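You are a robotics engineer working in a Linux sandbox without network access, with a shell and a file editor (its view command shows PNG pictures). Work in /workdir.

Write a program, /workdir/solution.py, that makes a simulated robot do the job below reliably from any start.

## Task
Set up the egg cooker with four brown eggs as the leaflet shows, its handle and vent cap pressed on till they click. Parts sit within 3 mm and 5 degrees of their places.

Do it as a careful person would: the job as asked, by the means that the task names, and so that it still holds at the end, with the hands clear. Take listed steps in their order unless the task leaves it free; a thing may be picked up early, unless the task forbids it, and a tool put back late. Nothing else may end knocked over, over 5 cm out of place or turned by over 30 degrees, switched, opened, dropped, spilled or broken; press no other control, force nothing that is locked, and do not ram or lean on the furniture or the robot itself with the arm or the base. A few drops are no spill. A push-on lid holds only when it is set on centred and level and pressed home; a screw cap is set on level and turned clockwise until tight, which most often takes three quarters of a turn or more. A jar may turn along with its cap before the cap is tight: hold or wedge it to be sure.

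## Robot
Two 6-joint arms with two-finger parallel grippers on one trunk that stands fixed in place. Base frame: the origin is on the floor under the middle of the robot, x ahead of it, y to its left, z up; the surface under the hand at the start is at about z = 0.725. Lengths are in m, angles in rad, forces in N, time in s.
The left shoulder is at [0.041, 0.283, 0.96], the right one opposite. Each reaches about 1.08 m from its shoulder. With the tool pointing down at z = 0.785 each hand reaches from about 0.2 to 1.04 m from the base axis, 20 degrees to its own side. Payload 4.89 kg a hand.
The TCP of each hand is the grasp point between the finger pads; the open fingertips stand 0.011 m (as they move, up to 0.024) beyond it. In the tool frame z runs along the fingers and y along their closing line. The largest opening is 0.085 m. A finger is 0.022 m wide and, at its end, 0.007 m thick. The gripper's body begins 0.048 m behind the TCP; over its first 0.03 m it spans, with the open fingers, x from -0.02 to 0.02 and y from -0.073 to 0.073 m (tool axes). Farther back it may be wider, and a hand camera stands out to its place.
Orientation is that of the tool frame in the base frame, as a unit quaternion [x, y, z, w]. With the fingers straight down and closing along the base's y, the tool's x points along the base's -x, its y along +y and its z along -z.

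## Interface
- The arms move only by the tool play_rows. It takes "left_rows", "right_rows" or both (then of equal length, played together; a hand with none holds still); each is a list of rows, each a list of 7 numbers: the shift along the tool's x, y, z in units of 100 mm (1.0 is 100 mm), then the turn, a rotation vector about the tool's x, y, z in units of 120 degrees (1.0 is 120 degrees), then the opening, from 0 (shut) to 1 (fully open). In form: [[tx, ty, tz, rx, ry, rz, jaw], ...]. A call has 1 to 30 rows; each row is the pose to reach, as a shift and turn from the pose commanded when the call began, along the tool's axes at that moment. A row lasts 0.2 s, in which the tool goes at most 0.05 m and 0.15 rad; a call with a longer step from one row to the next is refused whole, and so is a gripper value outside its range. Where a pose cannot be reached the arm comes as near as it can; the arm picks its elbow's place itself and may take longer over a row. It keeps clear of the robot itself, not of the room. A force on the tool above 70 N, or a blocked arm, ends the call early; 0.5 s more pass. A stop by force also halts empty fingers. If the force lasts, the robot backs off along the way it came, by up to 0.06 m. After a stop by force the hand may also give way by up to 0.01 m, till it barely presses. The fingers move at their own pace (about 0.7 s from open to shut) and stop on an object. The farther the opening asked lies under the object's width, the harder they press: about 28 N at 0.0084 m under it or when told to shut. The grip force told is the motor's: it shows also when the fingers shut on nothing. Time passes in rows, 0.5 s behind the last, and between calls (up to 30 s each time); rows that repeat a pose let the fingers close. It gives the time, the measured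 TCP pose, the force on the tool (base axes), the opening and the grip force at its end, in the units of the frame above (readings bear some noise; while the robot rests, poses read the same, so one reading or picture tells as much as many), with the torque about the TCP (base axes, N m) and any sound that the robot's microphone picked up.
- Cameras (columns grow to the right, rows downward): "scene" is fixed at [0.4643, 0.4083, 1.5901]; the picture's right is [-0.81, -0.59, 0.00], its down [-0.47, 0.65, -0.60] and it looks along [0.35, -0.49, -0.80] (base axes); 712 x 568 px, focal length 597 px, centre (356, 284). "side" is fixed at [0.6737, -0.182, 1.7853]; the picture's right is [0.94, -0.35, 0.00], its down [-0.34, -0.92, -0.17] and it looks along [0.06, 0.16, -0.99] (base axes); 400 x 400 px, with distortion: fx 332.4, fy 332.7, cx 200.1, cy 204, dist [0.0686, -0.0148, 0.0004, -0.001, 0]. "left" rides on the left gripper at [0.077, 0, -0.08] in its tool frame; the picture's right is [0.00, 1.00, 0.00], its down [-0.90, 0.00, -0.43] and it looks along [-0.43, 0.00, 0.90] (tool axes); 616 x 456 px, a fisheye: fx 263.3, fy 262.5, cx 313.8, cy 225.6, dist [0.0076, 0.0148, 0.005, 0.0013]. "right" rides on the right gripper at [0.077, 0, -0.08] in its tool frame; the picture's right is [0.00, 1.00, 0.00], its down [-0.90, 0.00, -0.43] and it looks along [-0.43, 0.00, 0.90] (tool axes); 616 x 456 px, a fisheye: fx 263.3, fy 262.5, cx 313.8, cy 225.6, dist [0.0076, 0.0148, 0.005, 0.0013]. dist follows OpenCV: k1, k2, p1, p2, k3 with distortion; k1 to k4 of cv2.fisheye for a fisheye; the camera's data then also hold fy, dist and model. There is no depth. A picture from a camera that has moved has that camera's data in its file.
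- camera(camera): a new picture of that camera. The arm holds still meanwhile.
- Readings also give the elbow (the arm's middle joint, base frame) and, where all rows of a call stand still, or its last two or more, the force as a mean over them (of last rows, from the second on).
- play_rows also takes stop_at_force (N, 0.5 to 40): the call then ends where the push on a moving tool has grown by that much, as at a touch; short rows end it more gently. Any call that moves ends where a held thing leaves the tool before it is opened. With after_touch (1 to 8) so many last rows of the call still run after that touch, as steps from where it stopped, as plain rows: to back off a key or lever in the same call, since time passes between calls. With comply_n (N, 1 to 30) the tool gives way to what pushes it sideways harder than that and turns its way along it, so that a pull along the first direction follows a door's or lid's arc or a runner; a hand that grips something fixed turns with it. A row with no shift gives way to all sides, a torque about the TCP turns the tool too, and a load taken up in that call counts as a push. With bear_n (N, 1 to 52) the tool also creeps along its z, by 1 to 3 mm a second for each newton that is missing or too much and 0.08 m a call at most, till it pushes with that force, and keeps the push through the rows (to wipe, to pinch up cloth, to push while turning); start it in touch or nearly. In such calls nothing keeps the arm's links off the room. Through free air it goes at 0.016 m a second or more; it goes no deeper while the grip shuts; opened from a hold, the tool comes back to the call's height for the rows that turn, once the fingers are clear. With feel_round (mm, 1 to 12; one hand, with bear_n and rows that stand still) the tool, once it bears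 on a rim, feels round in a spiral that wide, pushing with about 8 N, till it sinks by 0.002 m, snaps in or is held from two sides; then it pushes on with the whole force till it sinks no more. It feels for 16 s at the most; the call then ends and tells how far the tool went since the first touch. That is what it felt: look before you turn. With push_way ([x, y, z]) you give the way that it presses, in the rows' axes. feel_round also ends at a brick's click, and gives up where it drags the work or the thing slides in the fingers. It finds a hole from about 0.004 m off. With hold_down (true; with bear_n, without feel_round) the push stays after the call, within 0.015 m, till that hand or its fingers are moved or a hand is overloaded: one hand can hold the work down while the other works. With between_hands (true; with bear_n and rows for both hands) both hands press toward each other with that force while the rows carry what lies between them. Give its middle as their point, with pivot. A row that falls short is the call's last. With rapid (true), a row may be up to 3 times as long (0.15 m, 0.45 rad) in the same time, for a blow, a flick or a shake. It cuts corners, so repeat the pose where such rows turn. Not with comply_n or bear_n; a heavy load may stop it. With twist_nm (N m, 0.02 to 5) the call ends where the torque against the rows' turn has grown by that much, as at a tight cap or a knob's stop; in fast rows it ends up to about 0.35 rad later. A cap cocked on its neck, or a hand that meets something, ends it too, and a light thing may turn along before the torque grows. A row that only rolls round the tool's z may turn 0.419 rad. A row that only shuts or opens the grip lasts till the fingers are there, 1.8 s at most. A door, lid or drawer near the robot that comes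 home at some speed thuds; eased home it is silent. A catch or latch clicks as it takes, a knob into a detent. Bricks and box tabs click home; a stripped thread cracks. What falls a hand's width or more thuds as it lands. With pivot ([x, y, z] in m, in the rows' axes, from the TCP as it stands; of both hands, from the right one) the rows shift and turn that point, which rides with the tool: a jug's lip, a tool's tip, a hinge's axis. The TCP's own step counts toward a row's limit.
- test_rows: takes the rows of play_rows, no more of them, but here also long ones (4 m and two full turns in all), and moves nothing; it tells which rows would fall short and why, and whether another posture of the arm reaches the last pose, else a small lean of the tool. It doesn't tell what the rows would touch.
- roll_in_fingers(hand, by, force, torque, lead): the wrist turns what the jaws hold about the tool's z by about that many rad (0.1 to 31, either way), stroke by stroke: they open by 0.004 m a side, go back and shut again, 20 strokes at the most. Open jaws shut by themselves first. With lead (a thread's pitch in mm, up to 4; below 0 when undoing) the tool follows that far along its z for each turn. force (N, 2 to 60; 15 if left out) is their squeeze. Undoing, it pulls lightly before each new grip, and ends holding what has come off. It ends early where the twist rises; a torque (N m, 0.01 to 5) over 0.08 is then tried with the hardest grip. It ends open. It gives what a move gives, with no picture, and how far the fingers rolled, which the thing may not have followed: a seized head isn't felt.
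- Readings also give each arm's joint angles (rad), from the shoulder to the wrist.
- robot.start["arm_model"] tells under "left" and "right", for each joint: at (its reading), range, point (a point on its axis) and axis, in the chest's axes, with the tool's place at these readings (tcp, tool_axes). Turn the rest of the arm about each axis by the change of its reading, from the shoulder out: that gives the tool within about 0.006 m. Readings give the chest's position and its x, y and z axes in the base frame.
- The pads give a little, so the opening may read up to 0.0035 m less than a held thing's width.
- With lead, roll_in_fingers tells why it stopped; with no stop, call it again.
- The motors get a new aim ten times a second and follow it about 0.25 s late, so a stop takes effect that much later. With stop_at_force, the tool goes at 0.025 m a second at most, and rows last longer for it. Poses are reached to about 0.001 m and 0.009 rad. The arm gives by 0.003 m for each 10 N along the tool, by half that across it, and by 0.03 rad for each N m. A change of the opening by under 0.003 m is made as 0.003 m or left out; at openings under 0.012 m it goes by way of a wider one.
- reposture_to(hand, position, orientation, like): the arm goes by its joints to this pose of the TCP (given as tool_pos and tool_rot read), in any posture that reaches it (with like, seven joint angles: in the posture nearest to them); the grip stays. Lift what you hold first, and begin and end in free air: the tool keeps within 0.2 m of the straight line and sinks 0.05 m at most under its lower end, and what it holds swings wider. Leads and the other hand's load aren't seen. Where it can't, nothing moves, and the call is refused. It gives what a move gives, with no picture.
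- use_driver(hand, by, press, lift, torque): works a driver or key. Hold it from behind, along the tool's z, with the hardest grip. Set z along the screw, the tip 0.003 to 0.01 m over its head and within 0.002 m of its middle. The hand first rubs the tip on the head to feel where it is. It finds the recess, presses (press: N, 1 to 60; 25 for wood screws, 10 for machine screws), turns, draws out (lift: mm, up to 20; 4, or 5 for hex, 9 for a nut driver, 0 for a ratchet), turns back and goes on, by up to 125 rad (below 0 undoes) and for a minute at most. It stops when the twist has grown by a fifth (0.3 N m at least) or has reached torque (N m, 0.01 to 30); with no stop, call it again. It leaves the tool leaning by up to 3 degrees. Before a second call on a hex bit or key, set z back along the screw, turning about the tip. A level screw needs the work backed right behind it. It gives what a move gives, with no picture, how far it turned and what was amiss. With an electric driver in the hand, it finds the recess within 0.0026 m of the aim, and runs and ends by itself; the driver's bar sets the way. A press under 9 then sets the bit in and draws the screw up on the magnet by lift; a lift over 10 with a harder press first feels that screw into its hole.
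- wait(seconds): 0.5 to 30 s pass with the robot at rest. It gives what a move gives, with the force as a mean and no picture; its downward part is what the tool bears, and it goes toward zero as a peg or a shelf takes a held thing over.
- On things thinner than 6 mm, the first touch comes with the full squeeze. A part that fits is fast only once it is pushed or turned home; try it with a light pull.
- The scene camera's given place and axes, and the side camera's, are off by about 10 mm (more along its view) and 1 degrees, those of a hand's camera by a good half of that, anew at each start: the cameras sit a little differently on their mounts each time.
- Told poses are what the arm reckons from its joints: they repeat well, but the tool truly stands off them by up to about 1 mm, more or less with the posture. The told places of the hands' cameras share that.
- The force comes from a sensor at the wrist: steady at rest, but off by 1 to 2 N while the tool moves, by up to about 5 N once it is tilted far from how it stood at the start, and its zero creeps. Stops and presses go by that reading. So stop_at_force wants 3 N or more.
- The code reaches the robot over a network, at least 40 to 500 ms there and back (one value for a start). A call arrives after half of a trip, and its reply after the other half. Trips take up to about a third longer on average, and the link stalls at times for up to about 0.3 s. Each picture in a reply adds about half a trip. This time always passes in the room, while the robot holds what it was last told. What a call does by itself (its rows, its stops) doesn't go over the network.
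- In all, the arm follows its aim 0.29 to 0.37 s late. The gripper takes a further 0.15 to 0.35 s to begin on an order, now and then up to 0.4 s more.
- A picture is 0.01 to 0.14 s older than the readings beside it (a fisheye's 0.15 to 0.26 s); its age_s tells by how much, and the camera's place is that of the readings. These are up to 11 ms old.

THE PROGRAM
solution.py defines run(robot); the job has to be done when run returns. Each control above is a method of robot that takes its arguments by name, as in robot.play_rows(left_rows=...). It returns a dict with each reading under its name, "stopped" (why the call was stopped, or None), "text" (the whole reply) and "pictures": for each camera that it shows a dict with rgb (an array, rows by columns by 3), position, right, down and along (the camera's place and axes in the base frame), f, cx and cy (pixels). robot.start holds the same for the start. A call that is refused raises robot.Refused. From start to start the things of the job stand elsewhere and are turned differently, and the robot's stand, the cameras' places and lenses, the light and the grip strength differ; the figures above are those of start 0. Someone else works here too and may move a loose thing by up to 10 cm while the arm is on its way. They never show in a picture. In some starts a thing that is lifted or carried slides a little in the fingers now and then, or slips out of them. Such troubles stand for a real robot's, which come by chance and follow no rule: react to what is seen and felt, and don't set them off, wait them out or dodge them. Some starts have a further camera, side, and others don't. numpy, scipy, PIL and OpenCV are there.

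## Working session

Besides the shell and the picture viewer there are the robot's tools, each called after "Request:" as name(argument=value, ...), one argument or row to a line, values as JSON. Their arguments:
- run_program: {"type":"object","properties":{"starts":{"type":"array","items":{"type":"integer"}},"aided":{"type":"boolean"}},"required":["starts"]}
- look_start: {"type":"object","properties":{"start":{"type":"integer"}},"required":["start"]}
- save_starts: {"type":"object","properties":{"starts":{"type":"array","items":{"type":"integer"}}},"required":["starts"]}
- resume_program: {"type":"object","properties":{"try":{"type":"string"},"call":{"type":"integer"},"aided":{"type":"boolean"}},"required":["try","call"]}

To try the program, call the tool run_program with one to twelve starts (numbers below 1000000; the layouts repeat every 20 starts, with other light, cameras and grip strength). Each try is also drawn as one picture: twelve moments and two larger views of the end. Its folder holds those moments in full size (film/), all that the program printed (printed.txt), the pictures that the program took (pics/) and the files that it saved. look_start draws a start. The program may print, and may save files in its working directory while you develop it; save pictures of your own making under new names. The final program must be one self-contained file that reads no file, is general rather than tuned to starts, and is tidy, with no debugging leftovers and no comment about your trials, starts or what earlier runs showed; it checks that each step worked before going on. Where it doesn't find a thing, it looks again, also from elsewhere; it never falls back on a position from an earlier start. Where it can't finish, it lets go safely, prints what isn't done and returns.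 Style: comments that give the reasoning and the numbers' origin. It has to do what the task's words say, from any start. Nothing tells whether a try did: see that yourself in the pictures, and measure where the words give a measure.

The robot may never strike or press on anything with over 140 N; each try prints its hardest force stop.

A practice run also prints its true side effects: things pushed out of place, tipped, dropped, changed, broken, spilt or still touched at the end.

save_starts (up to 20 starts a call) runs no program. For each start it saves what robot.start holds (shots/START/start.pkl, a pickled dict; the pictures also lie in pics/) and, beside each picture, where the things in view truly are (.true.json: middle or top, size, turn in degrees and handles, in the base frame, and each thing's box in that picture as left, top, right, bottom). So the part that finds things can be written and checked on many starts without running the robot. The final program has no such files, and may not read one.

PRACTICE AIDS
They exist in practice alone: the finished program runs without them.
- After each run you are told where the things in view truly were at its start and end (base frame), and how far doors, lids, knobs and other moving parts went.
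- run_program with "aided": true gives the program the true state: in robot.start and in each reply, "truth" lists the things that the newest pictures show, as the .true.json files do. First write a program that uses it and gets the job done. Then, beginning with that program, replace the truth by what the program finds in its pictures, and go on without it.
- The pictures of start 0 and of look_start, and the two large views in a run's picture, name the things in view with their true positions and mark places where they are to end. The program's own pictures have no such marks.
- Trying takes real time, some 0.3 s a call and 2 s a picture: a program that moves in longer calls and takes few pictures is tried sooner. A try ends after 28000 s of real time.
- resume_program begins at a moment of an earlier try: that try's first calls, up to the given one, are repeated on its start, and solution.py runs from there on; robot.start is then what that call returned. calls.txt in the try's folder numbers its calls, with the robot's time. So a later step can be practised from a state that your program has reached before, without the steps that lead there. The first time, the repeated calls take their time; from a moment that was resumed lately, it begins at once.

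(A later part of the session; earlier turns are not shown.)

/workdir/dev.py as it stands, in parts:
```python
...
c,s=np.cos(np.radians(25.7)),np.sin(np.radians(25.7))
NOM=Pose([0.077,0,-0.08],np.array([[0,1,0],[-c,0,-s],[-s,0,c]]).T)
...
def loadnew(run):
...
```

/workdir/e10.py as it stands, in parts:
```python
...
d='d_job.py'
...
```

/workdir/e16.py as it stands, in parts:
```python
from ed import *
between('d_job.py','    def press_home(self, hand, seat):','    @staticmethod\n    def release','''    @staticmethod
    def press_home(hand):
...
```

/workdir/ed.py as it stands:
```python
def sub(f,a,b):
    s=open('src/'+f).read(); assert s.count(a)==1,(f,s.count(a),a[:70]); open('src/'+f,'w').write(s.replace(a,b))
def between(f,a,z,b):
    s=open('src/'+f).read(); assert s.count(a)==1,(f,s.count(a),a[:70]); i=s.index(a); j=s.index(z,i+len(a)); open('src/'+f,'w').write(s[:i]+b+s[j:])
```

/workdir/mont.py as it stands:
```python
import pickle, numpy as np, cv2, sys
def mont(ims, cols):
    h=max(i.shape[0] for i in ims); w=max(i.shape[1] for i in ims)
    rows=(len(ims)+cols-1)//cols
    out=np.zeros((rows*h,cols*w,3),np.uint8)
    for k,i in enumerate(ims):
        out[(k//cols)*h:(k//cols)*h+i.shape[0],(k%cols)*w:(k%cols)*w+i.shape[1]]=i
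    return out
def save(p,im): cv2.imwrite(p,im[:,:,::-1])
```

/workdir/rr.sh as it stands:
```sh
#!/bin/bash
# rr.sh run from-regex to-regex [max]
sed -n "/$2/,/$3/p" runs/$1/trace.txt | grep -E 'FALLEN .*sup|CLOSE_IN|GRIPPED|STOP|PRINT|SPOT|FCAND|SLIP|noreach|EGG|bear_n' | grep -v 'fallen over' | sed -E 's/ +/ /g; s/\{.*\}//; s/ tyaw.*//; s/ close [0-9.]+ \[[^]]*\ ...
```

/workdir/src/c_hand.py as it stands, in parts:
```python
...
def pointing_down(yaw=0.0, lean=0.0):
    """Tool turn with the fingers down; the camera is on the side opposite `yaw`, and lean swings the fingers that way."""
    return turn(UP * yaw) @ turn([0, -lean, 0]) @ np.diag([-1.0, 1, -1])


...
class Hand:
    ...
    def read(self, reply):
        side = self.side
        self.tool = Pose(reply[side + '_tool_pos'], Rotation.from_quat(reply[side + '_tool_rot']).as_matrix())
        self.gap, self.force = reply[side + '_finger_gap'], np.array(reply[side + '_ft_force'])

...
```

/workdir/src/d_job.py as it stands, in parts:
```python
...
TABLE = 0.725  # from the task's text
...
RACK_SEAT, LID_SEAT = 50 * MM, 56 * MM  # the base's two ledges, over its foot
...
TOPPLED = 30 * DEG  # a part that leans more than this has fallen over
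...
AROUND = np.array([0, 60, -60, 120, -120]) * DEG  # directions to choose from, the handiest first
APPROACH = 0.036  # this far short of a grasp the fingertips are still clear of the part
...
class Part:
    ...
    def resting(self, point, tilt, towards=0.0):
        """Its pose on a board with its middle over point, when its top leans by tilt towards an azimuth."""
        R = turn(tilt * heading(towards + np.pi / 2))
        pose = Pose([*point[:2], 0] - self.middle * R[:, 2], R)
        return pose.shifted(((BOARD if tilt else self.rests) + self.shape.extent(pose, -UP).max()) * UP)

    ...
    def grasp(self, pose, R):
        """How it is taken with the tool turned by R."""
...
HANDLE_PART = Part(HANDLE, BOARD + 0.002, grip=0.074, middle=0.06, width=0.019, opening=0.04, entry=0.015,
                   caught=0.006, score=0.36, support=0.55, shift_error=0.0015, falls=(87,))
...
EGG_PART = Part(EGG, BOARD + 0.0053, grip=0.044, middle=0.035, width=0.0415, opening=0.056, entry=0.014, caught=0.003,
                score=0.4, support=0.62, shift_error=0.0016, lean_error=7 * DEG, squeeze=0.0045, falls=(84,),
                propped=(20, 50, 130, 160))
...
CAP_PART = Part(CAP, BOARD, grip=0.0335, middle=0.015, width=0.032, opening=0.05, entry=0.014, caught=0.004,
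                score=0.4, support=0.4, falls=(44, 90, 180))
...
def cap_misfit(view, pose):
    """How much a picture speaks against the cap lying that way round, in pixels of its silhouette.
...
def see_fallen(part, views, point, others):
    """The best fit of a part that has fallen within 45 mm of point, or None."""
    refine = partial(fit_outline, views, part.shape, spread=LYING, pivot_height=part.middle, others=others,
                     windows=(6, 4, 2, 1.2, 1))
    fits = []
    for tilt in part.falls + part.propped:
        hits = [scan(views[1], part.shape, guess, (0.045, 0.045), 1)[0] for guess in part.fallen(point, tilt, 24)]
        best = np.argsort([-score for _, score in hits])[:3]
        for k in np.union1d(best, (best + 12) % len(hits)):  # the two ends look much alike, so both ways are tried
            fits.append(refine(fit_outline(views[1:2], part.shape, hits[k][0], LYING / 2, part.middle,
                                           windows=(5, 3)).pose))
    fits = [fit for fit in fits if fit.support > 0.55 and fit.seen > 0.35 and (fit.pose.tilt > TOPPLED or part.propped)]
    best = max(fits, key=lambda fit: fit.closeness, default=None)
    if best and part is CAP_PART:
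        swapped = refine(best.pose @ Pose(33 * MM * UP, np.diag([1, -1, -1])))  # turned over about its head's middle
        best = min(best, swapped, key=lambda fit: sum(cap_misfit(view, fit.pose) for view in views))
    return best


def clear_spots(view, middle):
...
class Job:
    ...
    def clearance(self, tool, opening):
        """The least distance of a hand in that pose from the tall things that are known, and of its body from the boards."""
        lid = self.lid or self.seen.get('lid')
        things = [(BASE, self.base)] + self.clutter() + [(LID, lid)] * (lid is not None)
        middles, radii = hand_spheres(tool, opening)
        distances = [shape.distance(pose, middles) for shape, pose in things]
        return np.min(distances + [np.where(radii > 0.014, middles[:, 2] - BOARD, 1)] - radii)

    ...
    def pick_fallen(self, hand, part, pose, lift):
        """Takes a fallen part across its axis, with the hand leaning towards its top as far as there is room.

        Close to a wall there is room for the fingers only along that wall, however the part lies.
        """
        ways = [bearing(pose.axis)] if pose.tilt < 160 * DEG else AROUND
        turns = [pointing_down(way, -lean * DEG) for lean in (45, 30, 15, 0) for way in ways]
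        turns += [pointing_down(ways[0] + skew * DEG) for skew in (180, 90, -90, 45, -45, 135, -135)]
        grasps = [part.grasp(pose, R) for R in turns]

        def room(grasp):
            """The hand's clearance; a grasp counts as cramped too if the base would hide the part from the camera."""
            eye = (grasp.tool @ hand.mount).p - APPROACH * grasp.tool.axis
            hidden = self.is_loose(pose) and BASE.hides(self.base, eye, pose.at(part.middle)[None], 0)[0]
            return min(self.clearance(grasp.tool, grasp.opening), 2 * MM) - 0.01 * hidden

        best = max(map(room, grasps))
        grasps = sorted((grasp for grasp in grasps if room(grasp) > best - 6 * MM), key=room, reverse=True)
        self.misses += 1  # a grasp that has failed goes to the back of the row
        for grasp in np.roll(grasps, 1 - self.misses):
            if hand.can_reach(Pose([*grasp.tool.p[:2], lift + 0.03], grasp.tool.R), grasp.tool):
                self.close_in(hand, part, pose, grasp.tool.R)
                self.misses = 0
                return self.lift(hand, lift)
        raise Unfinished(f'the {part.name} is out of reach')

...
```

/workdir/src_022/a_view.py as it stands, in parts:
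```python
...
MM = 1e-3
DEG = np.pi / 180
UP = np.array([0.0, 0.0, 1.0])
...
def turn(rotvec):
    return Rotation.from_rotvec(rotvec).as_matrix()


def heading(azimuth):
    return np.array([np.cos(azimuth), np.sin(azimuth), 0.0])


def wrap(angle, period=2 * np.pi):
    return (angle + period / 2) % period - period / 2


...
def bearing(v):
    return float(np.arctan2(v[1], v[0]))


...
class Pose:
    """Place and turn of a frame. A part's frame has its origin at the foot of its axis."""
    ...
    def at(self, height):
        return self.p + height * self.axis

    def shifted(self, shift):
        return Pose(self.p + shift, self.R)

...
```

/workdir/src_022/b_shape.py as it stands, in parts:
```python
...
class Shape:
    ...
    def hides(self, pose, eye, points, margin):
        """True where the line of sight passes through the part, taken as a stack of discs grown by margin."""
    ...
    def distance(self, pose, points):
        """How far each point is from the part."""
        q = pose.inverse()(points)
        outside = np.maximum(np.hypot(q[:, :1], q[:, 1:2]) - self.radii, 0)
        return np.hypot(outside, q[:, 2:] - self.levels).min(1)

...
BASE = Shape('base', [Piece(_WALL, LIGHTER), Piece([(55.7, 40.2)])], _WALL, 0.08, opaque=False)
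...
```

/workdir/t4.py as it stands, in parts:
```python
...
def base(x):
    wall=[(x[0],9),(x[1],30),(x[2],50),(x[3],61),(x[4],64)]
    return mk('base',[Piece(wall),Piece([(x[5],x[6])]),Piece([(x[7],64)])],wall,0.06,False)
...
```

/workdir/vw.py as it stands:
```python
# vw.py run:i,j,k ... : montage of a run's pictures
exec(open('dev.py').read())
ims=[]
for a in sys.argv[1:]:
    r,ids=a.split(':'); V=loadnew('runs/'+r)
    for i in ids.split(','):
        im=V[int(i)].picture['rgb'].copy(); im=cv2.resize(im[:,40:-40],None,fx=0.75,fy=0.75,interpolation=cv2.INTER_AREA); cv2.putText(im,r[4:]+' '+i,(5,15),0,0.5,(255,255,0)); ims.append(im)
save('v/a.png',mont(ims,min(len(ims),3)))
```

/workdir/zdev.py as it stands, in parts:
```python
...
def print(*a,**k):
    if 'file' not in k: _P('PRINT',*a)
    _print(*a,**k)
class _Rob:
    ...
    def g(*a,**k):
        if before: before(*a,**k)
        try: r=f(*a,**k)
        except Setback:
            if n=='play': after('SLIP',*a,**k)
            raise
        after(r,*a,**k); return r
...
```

Request:
run_program(
  starts=[7,11,12,13,14,15,16,17],
  aided=true,
)

```text
start 7: the program ran to its end; ended at 629 s after 312 calls; force stops 0; side effects: none; picture: runs/025_start7/film.png
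truly, at the start (base frame, m): egg cooker base middle [0.827, -0.039, 0.757], turned -92.0 degrees; egg rack middle [0.88, 0.176, 0.745], turned -96.0 degrees; brown egg middle [0.694, 0.245, 0.767], turned -96.0 degrees; brown egg middle [0.768, 0.237, 0.767], turned -96.0 degrees; brown egg middle [0.685, 0.171, 0.767], turned -96.0 degrees; brown egg middle [0.76, 0.162, 0.767], turned -96.0 degrees; dome lid middle [0.868, -0.313, 0.786], turned -107.0 degrees; rack handle middle [0.737, -0.211, 0.769], turned -107.0 degrees; steam vent cap middle [0.705, -0.316, 0.745], turned -107.0 degrees; grey prep board middle [0.81, -0.296, 0.735], turned -107.0 degrees; white prep board middle [0.806, 0.195, 0.741], turned -96.0 degrees; yellow beaker middle [0.885, -0.55, 0.769], turned -90.0 degrees; green beaker middle [0.98, -0.505, 0.769], turned -90.0 degrees
truly, at the end (base frame, m): egg cooker base middle [0.783, -0.042, 0.757], turned -95.0 degrees; egg rack middle [0.782, -0.041, 0.787], turned -95.0 degrees; brown egg middle [0.748, -0.07, 0.809], turned -57.0 degrees; brown egg middle [0.811, -0.075, 0.809], turned -146.0 degrees; brown egg middle [0.816, -0.012, 0.809], turned -56.0 degrees; brown egg middle [0.753, -0.007, 0.809], turned -146.0 degrees; dome lid middle [0.783, -0.042, 0.834], turned -107.0 degrees; rack handle middle [0.782, -0.041, 0.823], turned -107.0 degrees; steam vent cap middle [0.783, -0.042, 0.891], turned -79.0 degrees; grey prep board middle [0.81, -0.296, 0.735], turned -107.0 degrees; white prep board middle [0.806, 0.195, 0.741], turned -96.0 degrees; yellow beaker middle [0.885, -0.55, 0.769], turned -90.0 degrees
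vent cap onto the lid: dropped on purpose
The cap has fallen over.
The egg cooker is set up.

start 11: the program ran to its end; ended at 1051 s after 461 calls; force stops 0; side effects: none; picture: runs/025_start11/film.png
truly, at the start (base frame, m): egg cooker base middle [0.788, -0.055, 0.757], turned -99.0 degrees; egg rack middle [0.884, 0.181, 0.745], turned -87.0 degrees; brown egg middle [0.689, 0.217, 0.767], turned -87.0 degrees; brown egg middle [0.763, 0.221, 0.767], turned -87.0 degrees; brown egg middle [0.693, 0.142, 0.767], turned -87.0 degrees; brown egg middle [0.768, 0.146, 0.767], turned -87.0 degrees; dome lid middle [0.836, -0.323, 0.786], turned -102.0 degrees; rack handle middle [0.696, -0.232, 0.769], turned -102.0 degrees; steam vent cap middle [0.674, -0.34, 0.745], turned -102.0 degrees; grey prep board middle [0.777, -0.311, 0.735], turned -102.0 degrees; yellow beaker middle [0.885, -0.55, 0.769], turned -90.0 degrees; white prep board middle [0.808, 0.186, 0.741], turned -87.0 degrees; green beaker middle [0.98, -0.505, 0.769], turned -90.0 degrees
truly, at the end (base frame, m): egg cooker base middle [0.773, -0.056, 0.757], turned -99.0 degrees; egg rack middle [0.773, -0.055, 0.787], turned -99.0 degrees; brown egg middle [0.8, -0.091, 0.809], turned -141.0 degrees; brown egg middle [0.747, -0.019, 0.809], turned -140.0 degrees; brown egg middle [0.81, -0.029, 0.809], turned -50.0 degrees; brown egg middle [0.737, -0.081, 0.809], turned -50.0 degrees; dome lid middle [0.773, -0.056, 0.834], turned -114.0 degrees; rack handle middle [0.773, -0.055, 0.823], turned -102.0 degrees; steam vent cap middle [0.79, -0.171, 0.737], turned -139.0 degrees; grey prep board middle [0.777, -0.311, 0.735], turned -102.0 degrees; white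 prep board middle [0.808, 0.186, 0.741], turned -87.0 degrees; yellow beaker middle [0.885, -0.55, 0.769], turned -90.0 degrees
vent cap onto the lid: dropped on purpose
The cap has fallen over.
vent cap onto the lid: a finger touched something beside the cap
The cap has fallen over.
vent cap onto the lid: a finger touched something beside the cap
The cap has fallen over.
vent cap onto the lid: a finger touched something beside the cap
The cap has fallen over.
vent cap onto the lid: a finger touched something beside the cap
The cap has fallen over.
vent cap onto the lid: a finger touched something beside the cap
The cap has fallen over.
vent cap onto the lid: a finger touched something beside the cap
The cap has fallen over.
vent cap onto the lid: a finger touched something beside the cap
Stopped: too many setbacks. Not done: vent cap onto the lid

start 12: the program ran to its end; ended at 730 s after 343 calls; force stops 0; side effects: none; picture: runs/025_start12/film.png
truly, at the start (base frame, m): egg cooker base middle [0.758, -0.076, 0.757], turned -87.0 degrees; egg rack middle [0.837, 0.187, 0.745], turned -88.0 degrees; brown egg middle [0.642, 0.227, 0.767], turned -88.0 degrees; brown egg middle [0.717, 0.23, 0.767], turned -88.0 degrees; brown egg middle [0.645, 0.152, 0.767], turned -88.0 degrees; brown egg middle [0.72, 0.155, 0.767], turned -88.0 degrees; dome lid middle [0.861, -0.303, 0.786], turned -91.0 degrees; rack handle middle [0.706, -0.241, 0.769], turned -91.0 degrees; steam vent cap middle [0.705, -0.351, 0.745], turned -91.0 degrees; white prep board middle [0.761, 0.194, 0.741], turned -88.0 degrees; grey prep board middle [0.801, -0.302, 0.735], turned -91.0 degrees
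truly, at the end (base frame, m): egg cooker base middle [0.758, -0.076, 0.757], turned -87.0 degrees; egg rack middle [0.758, -0.076, 0.787], turned -87.0 degrees; brown egg middle [0.729, -0.11, 0.809], turned -40.0 degrees; brown egg middle [0.788, -0.043, 0.809], turned -39.0 degrees; brown egg middle [0.725, -0.047, 0.809], turned -130.0 degrees; brown egg middle [0.792, -0.106, 0.809], turned -130.0 degrees; dome lid middle [0.758, -0.077, 0.834], turned -91.0 degrees; rack handle middle [0.758, -0.076, 0.823], turned -91.0 degrees; steam vent cap middle [0.758, -0.077, 0.891], turned -124.0 degrees; white prep board middle [0.761, 0.194, 0.741], turned -88.0 degrees; grey prep board middle [0.801, -0.302, 0.735], turned -91.0 degrees; yellow beaker middle [0.885, -0.55, 0.769], turned -90.0 degrees
vent cap onto the lid: dropped on purpose
The cap has fallen over.
The cap has fallen over.
The egg cooker is set up.

start 13: the program ran to its end; ended at 692 s after 383 calls; force stops 0; side effects: none; picture: runs/025_start13/film.png
truly, at the start (base frame, m): egg cooker base middle [0.759, -0.054, 0.757], turned -63.0 degrees; egg rack middle [0.845, 0.184, 0.745], turned -95.0 degrees; brown egg middle [0.657, 0.247, 0.767], turned -95.0 degrees; brown egg middle [0.732, 0.241, 0.767], turned -95.0 degrees; brown egg middle [0.651, 0.172, 0.767], turned -95.0 degrees; brown egg middle [0.726, 0.166, 0.767], turned -95.0 degrees; dome lid middle [0.88, -0.321, 0.786], turned -90.0 degrees; rack handle middle [0.725, -0.261, 0.769], turned -90.0 degrees; steam vent cap middle [0.725, -0.371, 0.745], turned -90.0 degrees; grey prep board middle [0.82, -0.321, 0.735], turned -90.0 degrees; white prep board middle [0.771, 0.2, 0.741], turned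 -95.0 degrees; yellow beaker middle [0.885, -0.55, 0.769], turned -90.0 degrees; green beaker middle [0.98, -0.505, 0.769], turned -90.0 degrees
truly, at the end (base frame, m): egg cooker base middle [0.759, -0.054, 0.757], turned -63.0 degrees; egg rack middle [0.759, -0.053, 0.787], turned -64.0 degrees; brown egg middle [0.773, -0.011, 0.809], turned -25.0 degrees; brown egg middle [0.801, -0.068, 0.809], turned -114.0 degrees; brown egg middle [0.717, -0.038, 0.809], turned -115.0 degrees; brown egg middle [0.744, -0.095, 0.809], turned -25.0 degrees; dome lid middle [0.759, -0.053, 0.834], turned -90.0 degrees; rack handle middle [0.759, -0.053, 0.823], turned -91.0 degrees; steam vent cap middle [0.759, -0.053, 0.891], turned 102.0 degrees; white prep board middle [0.771, 0.2, 0.741], turned -95.0 degrees; grey prep board middle [0.82, -0.321, 0.735], turned -90.0 degrees; yellow beaker middle [0.885, -0.55, 0.769], turned -90.0 degrees
vent cap onto the lid: dropped on purpose
The cap has fallen over.
The cap has fallen over.
The cap has fallen over.
The egg cooker is set up.

start 14: the program ran to its end; ended at 660 s after 390 calls; force stops 0; side effects: none; picture: runs/025_start14/film.png
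truly, at the start (base frame, m): egg cooker base middle [0.853, -0.05, 0.757], turned -92.0 degrees; egg rack middle [0.878, 0.212, 0.745], turned -97.0 degrees; brown egg middle [0.693, 0.284, 0.767], turned -97.0 degrees; brown egg middle [0.768, 0.274, 0.767], turned -97.0 degrees; brown egg middle [0.683, 0.21, 0.767], turned -97.0 degrees; brown egg middle [0.758, 0.2, 0.767], turned -97.0 degrees; dome lid middle [0.88, -0.296, 0.786], turned -86.0 degrees; rack handle middle [0.721, -0.247, 0.769], turned -86.0 degrees; steam vent cap middle [0.729, -0.356, 0.745], turned -86.0 degrees; white prep board middle [0.805, 0.232, 0.741], turned -97.0 degrees; grey prep board middle [0.82, -0.3, 0.735], turned -86.0 degrees
truly, at the end (base frame, m): egg cooker base middle [0.752, -0.089, 0.757], turned -99.0 degrees; egg rack middle [0.753, -0.089, 0.787], turned -99.0 degrees; brown egg middle [0.726, -0.053, 0.809], turned -152.0 degrees; brown egg middle [0.779, -0.125, 0.809], turned -151.0 degrees; brown egg middle [0.717, -0.116, 0.809], turned -61.0 degrees; brown egg middle [0.788, -0.063, 0.809], turned -61.0 degrees; dome lid middle [0.753, -0.089, 0.834], turned -86.0 degrees; rack handle middle [0.753, -0.089, 0.823], turned -85.0 degrees; steam vent cap middle [0.753, -0.089, 0.891], turned 101.0 degrees; white prep board middle [0.805, 0.232, 0.741], turned -97.0 degrees; grey prep board middle [0.82, -0.3, 0.735], turned -86.0 degrees; yellow beaker middle [0.885, -0.55, 0.769], turned -90.0 degrees
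vent cap onto the lid: dropped on purpose
The cap has fallen over.
vent cap onto the lid: a finger touched something beside the cap
The cap has fallen over.
The cap has fallen over.
The egg cooker is set up.

start 15: the program ran to its end; ended at 712 s after 410 calls; force stops 0; side effects: none; picture: runs/025_start15/film.png
truly, at the start (base frame, m): egg cooker base middle [0.809, -0.021, 0.757], turned -88.0 degrees; egg rack middle [0.815, 0.22, 0.745], turned -92.0 degrees; brown egg middle [0.625, 0.275, 0.767], turned -92.0 degrees; brown egg middle [0.699, 0.272, 0.767], turned -92.0 degrees; brown egg middle [0.622, 0.2, 0.767], turned -92.0 degrees; brown egg middle [0.697, 0.197, 0.767], turned -92.0 degrees; dome lid middle [0.881, -0.328, 0.786], turned -87.0 degrees; rack handle middle [0.723, -0.277, 0.769], turned -87.0 degrees; steam vent cap middle [0.729, -0.387, 0.745], turned -87.0 degrees; grey prep board middle [0.821, -0.331, 0.735], turned -87.0 degrees; white prep board middle [0.741, 0.233, 0.741], turned -92.0 degrees
truly, at the end (base frame, m): egg cooker base middle [0.794, -0.02, 0.757], turned -87.0 degrees; egg rack middle [0.795, -0.02, 0.787], turned -87.0 degrees; brown egg middle [0.825, 0.013, 0.809], turned -43.0 degrees; brown egg middle [0.828, -0.05, 0.809], turned -133.0 degrees; brown egg middle [0.762, 0.01, 0.809], turned -133.0 degrees; brown egg middle [0.765, -0.053, 0.809], turned -43.0 degrees; dome lid middle [0.795, -0.02, 0.834], turned -88.0 degrees; rack handle middle [0.795, -0.02, 0.823], turned -87.0 degrees; steam vent cap middle [0.795, -0.02, 0.891], turned 79.0 degrees; white prep board middle [0.741, 0.233, 0.741], turned -92.0 degrees; grey prep board middle [0.821, -0.332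, 0.735], turned -87.0 degrees; yellow beaker middle [0.885, -0.55, 0.769], turned -90.0 degrees
vent cap onto the lid: dropped on purpose
The cap has fallen over.
vent cap onto the lid: the cap slipped out of the fingers
The cap has fallen over.
The cap has fallen over.
The egg cooker is set up.

start 16: the program ran to its end; ended at 688 s after 371 calls; force stops 0; side effects: none; picture: runs/025_start16/film.png
truly, at the start (base frame, m): egg cooker base middle [0.799, -0.017, 0.757], turned -93.0 degrees; egg rack middle [0.85, 0.206, 0.745], turned -99.0 degrees; brown egg middle [0.667, 0.283, 0.767], turned -99.0 degrees; brown egg middle [0.742, 0.271, 0.767], turned -99.0 degrees; brown egg middle [0.656, 0.208, 0.767], turned -99.0 degrees; brown egg middle [0.73, 0.197, 0.767], turned -99.0 degrees; dome lid middle [0.868, -0.279, 0.786], turned -82.0 degrees; rack handle middle [0.706, -0.24, 0.769], turned -82.0 degrees; steam vent cap middle [0.721, -0.349, 0.745], turned -82.0 degrees; white prep board middle [0.778, 0.227, 0.741], turned -99.0 degrees
truly, at the end (base frame, m): egg cooker base middle [0.799, -0.017, 0.757], turned -93.0 degrees; egg rack middle [0.8, -0.016, 0.787], turned -93.0 degrees; brown egg middle [0.767, -0.046, 0.809], turned -58.0 degrees; brown egg middle [0.83, -0.05, 0.809], turned -148.0 degrees; brown egg middle [0.833, 0.013, 0.809], turned -57.0 degrees; brown egg middle [0.77, 0.017, 0.809], turned -148.0 degrees; dome lid middle [0.798, -0.017, 0.834], turned -82.0 degrees; rack handle middle [0.8, -0.016, 0.823], turned -83.0 degrees; steam vent cap middle [0.823, -0.446, 0.741], turned 153.0 degrees; white prep board middle [0.778, 0.227, 0.741], turned -99.0 degrees; grey prep board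 middle [0.808, -0.287, 0.735], turned -82.0 degrees; yellow beaker middle [0.885, -0.55, 0.769], turned -90.0 degrees
vent cap onto the lid: dropped on purpose
The cap has fallen over.
The cap has fallen over.
The cap has fallen over.
Stopped: the cap is out of reach. Not done: vent cap onto the lid

start 17: the program ran to its end; ended at 591 s after 363 calls; force stops 0; side effects: none; picture: runs/025_start17/film.png
truly, at the start (base frame, m): egg cooker base middle [0.864, -0.014, 0.757], turned -80.0 degrees; egg rack middle [0.895, 0.237, 0.745], turned -91.0 degrees; brown egg middle [0.703, 0.287, 0.767], turned -91.0 degrees; brown egg middle [0.778, 0.286, 0.767], turned -91.0 degrees; brown egg middle [0.702, 0.212, 0.767], turned -91.0 degrees; brown egg middle [0.777, 0.211, 0.767], turned -91.0 degrees; dome lid middle [0.811, -0.304, 0.786], turned -89.0 degrees; rack handle middle [0.656, -0.246, 0.769], turned -89.0 degrees; steam vent cap middle [0.657, -0.356, 0.745], turned -89.0 degrees; white prep board middle [0.82, 0.248, 0.741], turned -91.0 degrees; grey prep board middle [0.751, -0.304, 0.735], turned -89.0 degrees; yellow beaker middle [0.885, -0.55, 0.769], turned -90.0 degrees
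truly, at the end (base frame, m): egg cooker base middle [0.798, -0.017, 0.757], turned -81.0 degrees; egg rack middle [0.799, -0.017, 0.787], turned -81.0 degrees; brown egg middle [0.763, 0.009, 0.809], turned -126.0 degrees; brown egg middle [0.772, -0.053, 0.809], turned -37.0 degrees; brown egg middle [0.835, -0.043, 0.809], turned -127.0 degrees; brown egg middle [0.825, 0.019, 0.809], turned -37.0 degrees; dome lid middle [0.799, -0.017, 0.834], turned -89.0 degrees; rack handle middle [0.799, -0.017, 0.823], turned -89.0 degrees; steam vent cap middle [0.799, -0.017, 0.891], turned 77.0 degrees; grey prep board middle [0.751, -0.304, 0.735], turned -89.0 degrees; white prep board middle [0.82, 0.248, 0.741], turned -91.0 degrees; yellow beaker middle [0.885, -0.55, 0.769], turned -90.0 degrees
vent cap onto the lid: dropped on purpose
The cap has fallen over.
The cap has fallen over.
The egg cooker is set up.
```

```bash
cd /workdir; for s in 11 16; do echo "== $s"; ./rr.sh 025_start$s DROP END 48 | cut -c1-110; done; for s in 11 16; do grep FALLEN runs/025_start$s/trace.txt | head -3 | awk '{print $4,$5,$6}'; done
```

```text
== 11
 563.6 PRINT vent cap onto the lid: dropped on purpose
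 588.5 FALLEN cap [92, 93, 94] sup 0.86 tilt 45.0 to 119.2| err[0.7 1.0 0.1] ttilt 44
 611.7 SPOT 98 [830 -324 800 -324 770 -324]
 611.7 CLOSE_IN cap yaw 74 lean 0 clear -5
 628.1 play r 9 [790.7 -169.7 775.7] e [0.3 0.5 25.7] F [0.1 -1.1 1.9] gap 46.4  STOP 
 628.1 PRINT vent cap onto the lid: a finger touched something beside the cap
 654.2 FALLEN cap [102, 103, 104] sup 0.88 tilt 45.6 to 119.1| err[0.8 0.8 -0.3] ttilt 44
 676.9 SPOT 108 [800 -324 830 -324 770 -324]
 676.9 CLOSE_IN cap yaw 119 lean 0 clear -6
 696.3 play r 9 [789.6 -168.3 776.6] e [0.8 -0.5 25.5] F [0.6 -1.4 1.2] gap 46.4  STOP 
 696.3 PRINT vent cap onto the lid: a finger touched something beside the cap
 724.6 FALLEN cap [112, 113, 114] sup 0.87 tilt 44.9 to 118.3| err[0.7 0.8 0.1] ttilt 44
 745.4 SPOT 118 [830 -324 800 -324 770 -324]
 745.4 CLOSE_IN cap yaw 73 lean 0 clear -5
 762.4 play r 9 [790.8 -169.9 775.6] e [0.5 0.3 25.6] F [0.8 -0.4 0.8] gap 46.4  STOP 
 762.4 PRINT vent cap onto the lid: a finger touched something beside the cap
 788.0 FALLEN cap [122, 123, 124] sup 0.85 tilt 45.1 to 118.1| err[0.6 0.8 0.2] ttilt 44
 810.2 SPOT 128 [830 -324 800 -324 770 -324]
 810.2 CLOSE_IN cap yaw 118 lean 0 clear -6
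 829.1 play r 9 [789.4 -167.9 780.6] e [0.2 0.5 29.0] F [0.7 -0.4 0.6] gap 46.4  STOP 
 829.1 PRINT vent cap onto the lid: a finger touched something beside the cap
 857.7 FALLEN cap [132, 133, 134] sup 0.86 tilt 45.0 to 118.7| err[0.9 0.8 -0.5] ttilt 44
 881.9 SPOT 138 [830 -324 800 -324 770 -324]
 881.9 CLOSE_IN cap yaw 74 lean 0 clear -5
 899.7 play r 9 [790.5 -170.3 775.1] e [0.1 -0.5 25.7] F [0.6 -0.3 0.9] gap 46.4  STOP 
 899.7 PRINT vent cap onto the lid: a finger touched something beside the cap
 926.1 FALLEN cap [142, 143, 144] sup 0.81 tilt 45.1 to 118.8| err[0.4 0.6 0.2] ttilt 44
 951.2 SPOT 148 [800 -324 830 -324 770 -324]
 951.2 CLOSE_IN cap yaw 119 lean 0 clear -6
 970.5 play r 9 [789.8 -168.4 779.5] e [0.5 0.1 27.9] F [0.5 -0.3 1.3] gap 46.4  STOP 
 970.5 PRINT vent cap onto the lid: a finger touched something beside the cap
 999.0 FALLEN cap [152, 153, 154] sup 0.86 tilt 45.1 to 119.0| err[0.7 0.8 -0.0] ttilt 44
1024.5 SPOT 158 [830 -324 800 -324 770 -324]
1024.5 CLOSE_IN cap yaw 74 lean 0 clear -5
1041.7 play r 9 [791.3 -169.9 776.7] e [0.9 0.1 26.9] F [0.5 0.0 0.5] gap 46.4  STOP 
1041.7 PRINT vent cap onto the lid: a finger touched something beside the cap
1046.8 PRINT Stopped: too many setbacks. Not done: vent cap onto the lid
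== 16
 468.3 PRINT vent cap onto the lid: dropped on purpose
 489.1 FALLEN cap [90, 91, 92] sup 0.79 tilt 177.9 to 150.8| err[1.4 0.7 0.4] ttilt 180
 510.4 SPOT 96 [830 -294 830 -324 830 -264]
 510.4 noreach [751 -242 759] yaw 0 lean 45
 510.4 CLOSE_IN cap yaw -60 lean 45 clear 30
 528.5 GRIPPED cap lean 137
 532.8 noreach [838 -294 759] yaw -0 lean 43
 532.8 noreach [834 -287 759] yaw 60 lean 43
 546.5 play r 15 [833.1 -301.2 760.0] e [-0.5 -0.0 14.8] F [0.8 -0.5 2.5] gap 32.0  STOP 
 569.1 FALLEN cap [100, 101, 102] sup 0.80 tilt 178.6 to -174.4| err[1.5 1.4 -0.2] ttilt 180
 590.7 SPOT 106 [830 -444 740 -324 800 -444]
 590.7 noreach [839 -294 759] yaw 0 lean 45
 590.7 noreach [835 -286 759] yaw 60 lean 45
 590.7 CLOSE_IN cap yaw -60 lean 45 clear 29
 609.5 GRIPPED cap lean 136
 613.8 noreach [839 -444 759] yaw -2 lean 45
 632.5 play r 14 [821.1 -459.1 751.4] e [0.3 0.1 7.4] F [-0.9 -0.2 1.1] gap 32.0  STOP 
 657.8 FALLEN cap [110, 111, 112] sup 0.60 tilt 49.3 to -0.3| err[147.1 -216.9 2.9] ttilt 90
 679.2 SPOT 116 [830 -294 800 -294 830 -264]
 679.2 noreach [981 -663 757] yaw -0 lean 45
 679.2 noreach [979 -663 759] yaw -0 lean 30
 679.2 noreach [976 -663 759] yaw -0 lean 15
 679.2 noreach [972 -663 758] yaw -0 lean 0
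 679.2 noreach [972 -663 758] yaw 180 lean 0
 679.2 noreach [970 -663 757] yaw 90 lean 0
 679.2 noreach [970 -663 757] yaw -90 lean 0
 679.2 noreach [970 -663 756] yaw 45 lean 0
 679.2 noreach [970 -663 756] yaw -45 lean 0
 679.2 noreach [970 -663 756] yaw 135 lean 0
 679.2 noreach [970 -663 756] yaw -135 lean 0
 679.2 PRINT Stopped: the cap is out of reach. Not done: vent cap onto the lid
[22, 23, 24]
[92, 93, 94]
[102, 103, 104]
[90, 91, 92]
[100, 101, 102]
[110, 111, 112]
```

```bash
cd /workdir; python3 vw.py 025_start11:93,98,99 025_start16:106,109,111; sed -n '/CLOSE_IN cap yaw 74/,/finger touched/p' runs/025_start11/trace.txt | head -9 | sed -E 's/ +/ /g' | cut -c1-150;  sed -n '/632.5/,/657.8 PRINT/p' runs/025_start16/trace.txt | sed -E 's/ +/ /g' | cut -c1-150
```

```text
 611.7 CLOSE_IN cap yaw 74 lean 0 clear -5
 618.5 play r 11 [790.8 -169.5 922.3] e [0.1 0.5 -0.3] F [-0.1 -0.2 0.9] gap 46.4 
 625.3 play r 15 [790.7 -169.4 785.8] e [-0.0 0.6 -0.1] F [-0.3 -0.5 1.3] gap 46.4 {'stop_at_force': 5} 
 625.3 look #99 call 295 right [790.7 -169.4 785.8] yaw 74
 625.3 fit cap [99] sup 0.77 seen 0.89 [794.6 -177.6 728.6] tilt 45.0 to 119.3 | err[0.4 0.8 0.1] ttilt 44 tyaw -49
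 628.1 play r 9 [790.7 -169.7 775.7] e [0.3 0.5 25.7] F [0.1 -1.1 1.9] gap 46.4 {'stop_at_force': 4} STOP 
 628.1 PRINT vent cap onto the lid: a finger touched something beside the cap
 881.9 CLOSE_IN cap yaw 74 lean 0 clear -5
 890.1 play r 11 [790.8 -170.4 922.3] e [-0.1 -0.2 -0.3] F [0.8 -0.7 0.6] gap 46.4 
 632.5 play r 14 [821.1 -459.1 751.4] e [0.3 0.1 7.4] F [-0.9 -0.2 1.1] gap 32.0 {'stop_at_force': 3.5} STOP 
 634.0 play r 1 [821.1 -459.1 751.4] e [0.0 0.0 0.0] F [-1.1 -0.1 0.0] gap 44.8 
 635.7 play r 4 [805.4 -483.3 778.6] e [-0.5 -0.1 -0.8] F [0.0 1.6 -0.2] gap 44.8 
 637.6 play r 5 [806.1 -483.2 922.1] e [0.4 0.1 -0.5] F [-0.6 0.2 -0.8] gap 44.8 
 639.9 play r 7 [805.8 -483.4 922.1] e [-0.1 -0.2 -0.3] F [-0.4 0.2 1.3] gap 44.8 
 642.7 play r 9 [822.6 -456.8 925.2] e [0.2 -0.0 0.2] F [0.0 -0.8 0.8] gap 84.8 
 642.7 look #109 call 343 right [822.6 -456.8 925.2] yaw -0
 642.7 scan cap 109 [966 -676]0.50 [824 -444]0.48 [958 -498]0.32 [880 -642]0.28 [860 -652]0.27
 646.8 play r 7 [897.3 -657.2 922.3] e [0.0 -0.7 -0.3] F [-0.1 0.8 0.1] gap 70.0 
 652.2 play r 12 [897.2 -657.0 816.7] e [-0.1 -0.5 0.2] F [-0.8 0.3 1.1] gap 70.0 {'stop_at_force': 5} 
 652.2 look #110 call 346 right [897.2 -657.0 816.7] yaw -46
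 654.9 play r 7 [897.4 -656.5 816.4] e [0.1 0.0 -0.1] F [-0.8 -0.1 0.6] gap 70.0 {'stop_at_force': 5} 
 654.9 look #111 call 348 right [897.4 -656.5 816.4] yaw 0
 654.9 scan cap 111 [968 -664]0.40 [968 -674]0.39
 654.9 fit cap [111] sup 0.39 seen 0.82 [968.1 -663.2 734.5] lean[0.0 -0.0] yaw 0.0 | err[145.1 -217.2 5.5] ttilt 90 tyaw 243
 654.9 fit cap [111] sup 0.37 seen 0.82 [967.9 -673.6 734.7] lean[-0.0 0.0] yaw -0.0 | err[144.9 -227.6 5.7] ttilt 90 tyaw 243
 657.8 play r 7 [897.4 -656.5 816.4] e [0.1 0.0 -0.1] F [-0.4 -0.4 1.2] gap 70.0 {'stop_at_force': 5} 
 657.8 look #112 call 350 right [897.4 -656.5 816.4] yaw 46
 657.8 FALLEN cap [110, 111, 112] sup 0.60 close 0.47 [961.0 -662.8 736.1] tilt 49.3 to -0.3| err[147.1 -216.9 2.9] ttilt 90 tyaw 243
 657.8 PRINT The cap has fallen over.
```

View /workdir/v/a.png

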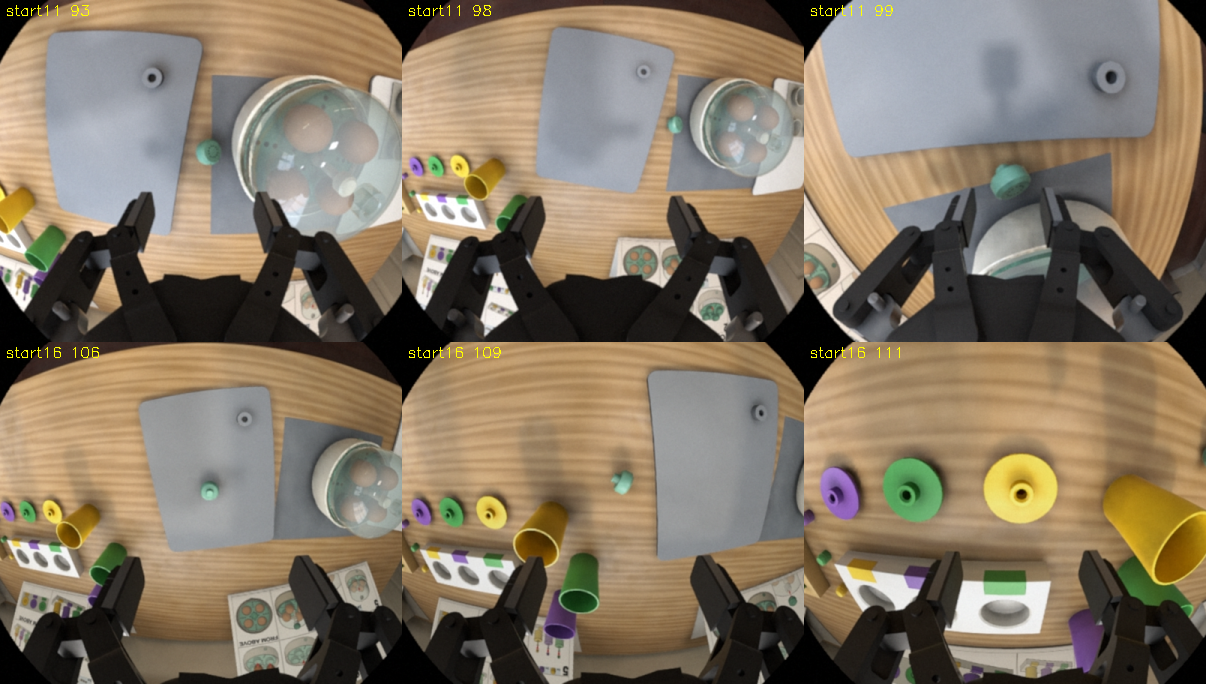

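```bash
cd /workdir; cat > t47.py <<'EOF'
exec(open('dev.py').read())
V=loadnew('runs/025_start16'); views=[V[i] for i in (110,111,112)]
f=see_fallen(CAP_PART,views,np.array([0.966,-0.676,0.75]),[])
print(f.support,f.pose.tilt/DEG,[cap_misfit(v,f.pose) for v in views])
# all true fallen fits of the cap so far
for run in sorted(glob.glob('runs/02[345]*')):
    V=None
    for m in re.finditer(r'FALLEN cap \[(\d+), (\d+), (\d+)\] sup ([\d.]+) close [\d.]+ \[([^\]]*)\] tilt ([\d.]+) to ([-\d.]+)\| err\[([^\]]*)\]',open(run+'/trace.txt').read()):
        V=V or loadnew(run); views=[V[int(m.group(k))] for k in (1,2,3)]
        pose=Pose(np.array(m.group(5).split(),float)*MM,turn(float(m.group(6))*DEG*heading(float(m.group(7))*DEG+np.pi/2)))
        print(run[6:8],run[14:],m.group(4),m.group(6),round(np.linalg.norm(np.array(m.group(8).split(),float))),[int(cap_misfit(v,pose)) for v in views])
EOF
python3 t47.py | paste - - ; grep -h 'FALLEN \(egg\|handle\).*sup' runs/0{17,18,19,2}*/trace.txt | sed -E 's/.*FALLEN (\w+).*sup ([0-9.]+).*err\[([^]]*)\].*/\1 \2 \3/' | awk '{print $1,$2,int(sqrt($3*$3+$4*$4+$5*$5))}' | sort | uniq | tr '\n' ';'
```

```text
0.5911234378643229 47.09801397081952 [np.int64(964), np.int64(802), np.int64(1409)]	23 5 0.82 179.4 1 [140, 122, 130]
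23 5 0.76 93.2 1 [193, 170, 178]	23 6 0.77 45.5 1 [-5000, -5000, -5000]
24 10 0.78 77.0 1 [140, 137, 123]	24 11 0.73 176.5 1 [105, 105, 149]
24 11 0.61 88.3 8 [246, 388, 456]	24 7 0.78 90.6 1 [215, 318, -5000]
24 7 0.76 176.5 1 [458, 116, 1057]	24 7 0.80 175.6 1 [563, 112, 1104]
24 7 0.79 175.1 1 [492, 134, 1139]	24 7 0.80 174.3 1 [593, 134, 1101]
24 7 0.85 176.5 1 [524, 128, 1173]	24 7 0.81 176.7 1 [529, 125, 1172]
24 7 0.82 177.3 1 [1015, 126, 1185]	24 9 0.78 57.9 1 [-5000, 180, 196]
24 9 0.80 57.7 0 [-5000, 159, 189]	25 11 0.86 45.0 1 [-5000, 379, 110]
25 11 0.88 45.6 1 [-5000, 364, 93]	25 11 0.87 44.9 1 [-5000, 359, 97]
25 11 0.85 45.1 1 [-5000, 368, 92]	25 11 0.86 45.0 1 [-5000, 360, 92]
25 11 0.81 45.1 1 [-5000, 370, 107]	25 11 0.86 45.1 1 [-5000, 367, 93]
25 12 0.84 178.6 1 [157, 136, 162]	25 12 0.63 90.7 1 [188, 163, 128]
25 13 0.65 165.3 3 [219, 181, 183]	25 13 0.78 178.8 1 [134, 94, 131]
25 13 0.66 93.7 2 [172, 170, 161]	25 14 0.87 44.6 1 [-5000, -5000, 150]
25 14 0.85 44.6 1 [-5000, 107, 150]	25 14 0.79 44.0 1 [117, 144, -5000]
25 15 0.83 93.1 1 [116, 143, 127]	25 15 0.76 93.7 1 [101, 146, 141]
25 15 0.69 91.7 1 [135, 154, 161]	25 16 0.79 177.9 2 [157, 175, 180]
25 16 0.80 178.6 2 [140, 140, 158]	25 16 0.60 49.3 262 [985, 771, 1447]
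25 17 0.84 178.6 1 [141, 179, 150]	25 17 0.65 93.3 1 [180, 214, 169]
25 7 0.73 89.7 1 [175, 156, 141]	
543.4 FALLEN 115;egg 0.83 0;egg 0.90 1;egg 0.92 0;egg 0.93 1;egg 0.95 1;egg 0.98 0;egg 0.98 1;egg 0.99 0;egg 1.00 0;egg 1.00 1;handle 0.55 20;handle 0.55 3;handle 0.55 53;handle 0.57 19;handle 0.60 3;handle 0.61 3;handle 0.63 2;handle 0.63 3;handle 0.70 1;handle 0.71 0;handle 0.71 1;handle 0.72 1;handle 0.73 1;handle 0.74 1;handle 0.75 0;handle 0.75 1;handle 0.76 1;handle 0.77 1;handle 0.80 0;handle 0.80 1;handle 0.81 0;handle 0.81 1;handle 0.82 0;handle 0.82 1;handle 0.83 0;handle 0.83 1;handle 0.84 0;handle 0.84 1;handle 0.85 0;handle 0.85 1;handle 0.85 2;handle 0.86 0;handle 0.86 1;handle 0.87 1;
```

```bash
cd /workdir; cat > e17.py <<'EOF'
from ed import *
sub('d_job.py','''    fits = [fit for fit in fits if fit.support > 0.55 and fit.seen > 0.35 and (fit.pose.tilt > TOPPLED or part.propped)]
''','''    fits = [fit for fit in fits if fit.support > max(part.support, 0.58) and fit.seen > 0.35
            and (fit.pose.tilt > TOPPLED or part.propped)]
''')
sub('d_job.py','''        best = min(best, swapped, key=lambda fit: sum(cap_misfit(view, fit.pose) for view in views))
''','''        best = min(best, swapped, key=lambda fit: sum(cap_misfit(view, fit.pose) for view in views))
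        if all(cap_misfit(view, best.pose) > 600 for view in views):  # 1 px all round it makes about 200
            return None
''')
sub('d_job.py','''        Close to a wall there is room for the fingers only along that wall, however the part lies.
''','''        Close to the cooker the fingers have to close along its wall, however the part lies, and the wrist leans away.
''')
sub('d_job.py','''        turns += [pointing_down(ways[0] + skew * DEG) for skew in (180, 90, -90, 45, -45, 135, -135)]
''','''        turns += [pointing_down(ways[0] + skew * DEG, lean * DEG)
                  for skew in (0, 180, 90, -90, 45, -45, 135, -135) for lean in (0, 12, 25) if skew or lean]
''')
EOF
python3 e17.py; cat > t48.py <<'EOF'
exec(open('dev.py').read())
# clearance of grasps round the closed cooker
class J(Job):
    def __init__(s,lid):
        s.base=Pose([0.773,-0.056,TABLE]); s.lid=s.base.shifted(LID_SEAT*UP) if lid else None; s.seen={}; s.filled=set(); s.handle_in=False
for part,tilt,lid in ((CAP_PART,44,1),(CAP_PART,90,1),(CAP_PART,180,1),(HANDLE_PART,87,0),(EGG_PART,84,0)):
  j=J(lid)
  for d in (0.103,0.116,0.14):
    out=[]
    for to in (0,45,90,135,-45,-90):
        pose=part.resting(j.base.p-[0,d,0],tilt*DEG,to*DEG).shifted(-0.008*UP)
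        if BASE.distance(j.base,pose(np.concatenate([p.surface for p in part.shape.pieces]))).min()<1e-4: out.append('   --   '); continue
        ways = [bearing(pose.axis)] if pose.tilt < 160 * DEG else AROUND
        T=[(w,-l) for l in (45,30,15,0) for w in ways]+[(ways[0]+s*DEG,l) for s in (0,180,90,-90,45,-45,135,-135) for l in (0,12,25) if s or l]
        def room(g):
            eye=(g.tool@NOM).p-APPROACH*g.tool.axis
            return min(j.clearance(g.tool,g.opening),2*MM)-0.01*BASE.hides(j.base,eye,pose.at(part.middle)[None],0)[0]
        r=[room(part.grasp(pose,pointing_down(w,l*DEG))) for w,l in T]; k=int(np.argmax(r))
        out.append(f'{r[k]*1e3:.0f}@{wrap(T[k][0]-ways[0])/DEG:.0f},{T[k][1]}')
    print(part.name,tilt,d,out)
EOF
python3 t48.py
```

```text
cap 44 0.103 ['2@90,12', '2@45,12', '2@0,12', '2@-45,12', '2@135,25', '2@0,-45']
cap 44 0.116 ['2@90,12', '2@0,25', '2@0,12', '2@0,25', '2@0,-45', '2@0,-45']
cap 44 0.14 ['2@90,0', '2@0,0', '2@0,0', '2@0,0', '2@0,-45', '2@0,-45']
cap 90 0.103 ['2@90,12', '2@45,12', '2@0,12', '2@-45,12', '2@135,25', '2@0,-45']
cap 90 0.116 ['2@90,12', '2@0,25', '2@0,12', '2@0,25', '2@0,-45', '2@0,-45']
cap 90 0.14 ['2@90,0', '2@0,0', '2@0,0', '2@0,0', '2@0,-45', '2@0,-45']
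cap 180 0.103 ['2@90,12', '2@90,12', '2@90,12', '2@90,12', '2@90,12', '2@90,12']
cap 180 0.116 ['2@-60,-45', '2@-60,-45', '2@-60,-45', '2@-60,-45', '2@-60,-45', '2@-60,-45']
cap 180 0.14 ['2@-60,-45', '2@-60,-45', '2@-60,-45', '2@-60,-45', '2@-60,-45', '2@-60,-45']
handle 87 0.103 ['2@90,0', '2@45,0', '2@0,0', '2@-45,0', '   --   ', '   --   ']
handle 87 0.116 ['2@90,0', '2@0,25', '2@0,-15', '2@0,25', '2@0,-45', '   --   ']
handle 87 0.14 ['2@0,-30', '2@0,-15', '2@0,-15', '2@0,-15', '2@0,-45', '   --   ']
egg 84 0.103 ['   --   ', '   --   ', '   --   ', '   --   ', '   --   ', '   --   ']
egg 84 0.116 ['2@90,0', '2@0,25', '2@0,-15', '2@0,25', '2@0,-45', '   --   ']
egg 84 0.14 ['2@90,0', '2@0,-15', '2@0,-15', '2@0,-15', '2@0,-45', '2@0,-45']
```

```bash
cd /workdir; awk 'length>120{print FILENAME":"FNR": "$0}' src/*.py; python3 -m pyflakes --version 2>/dev/null; python3 -m pycodestyle --version 2>/dev/null; grep -n "leaflet" src/*.py; ls pics start0/pics | head -30
```

```text
src/a_view.py:255:         circle = np.linalg.lstsq(np.c_[2 * spots.real, 2 * spots.imag, np.ones(len(spots))], np.abs(spots) ** 2, rcond=None)
src/b_shape.py:237:     return [(guess.shifted(corner + np.array([rows[k], columns[k], 0]) * pitch), score[rows[k], columns[k]]) for k in order]
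src/c_hand.py:14:     """Tool turn with the fingers down; the camera is on the side opposite `yaw`, and lean swings the fingers that way."""
src/c_hand.py:96:         return [[*map(float, whole * k / count), min(self.opening / self.FULL_OPENING, 1.0)] for k in range(1, count + 1)]
src/d_job.py:233:         """The least distance of a hand in that pose from the tall things that are known, and of its body from the boards."""
src/d_job.py:508:         if hand.move(place + 0.012 * UP, step=0.01, guard=4) or not hand.move(place - 0.014 * UP, step=0.002, guard=3.5):
src/d_job.py:387:        """The direction of the base's front, which the leaflet shows in line with a row of the rack's dots."""
src/d_job.py:653:    # ------------------------------------------------------------ the leaflet's steps
pics:

start0/pics:
000_left.json
000_left.png
000_right.json
000_right.png
000_scene.json
000_scene.png
000_side.json
000_side.png
```

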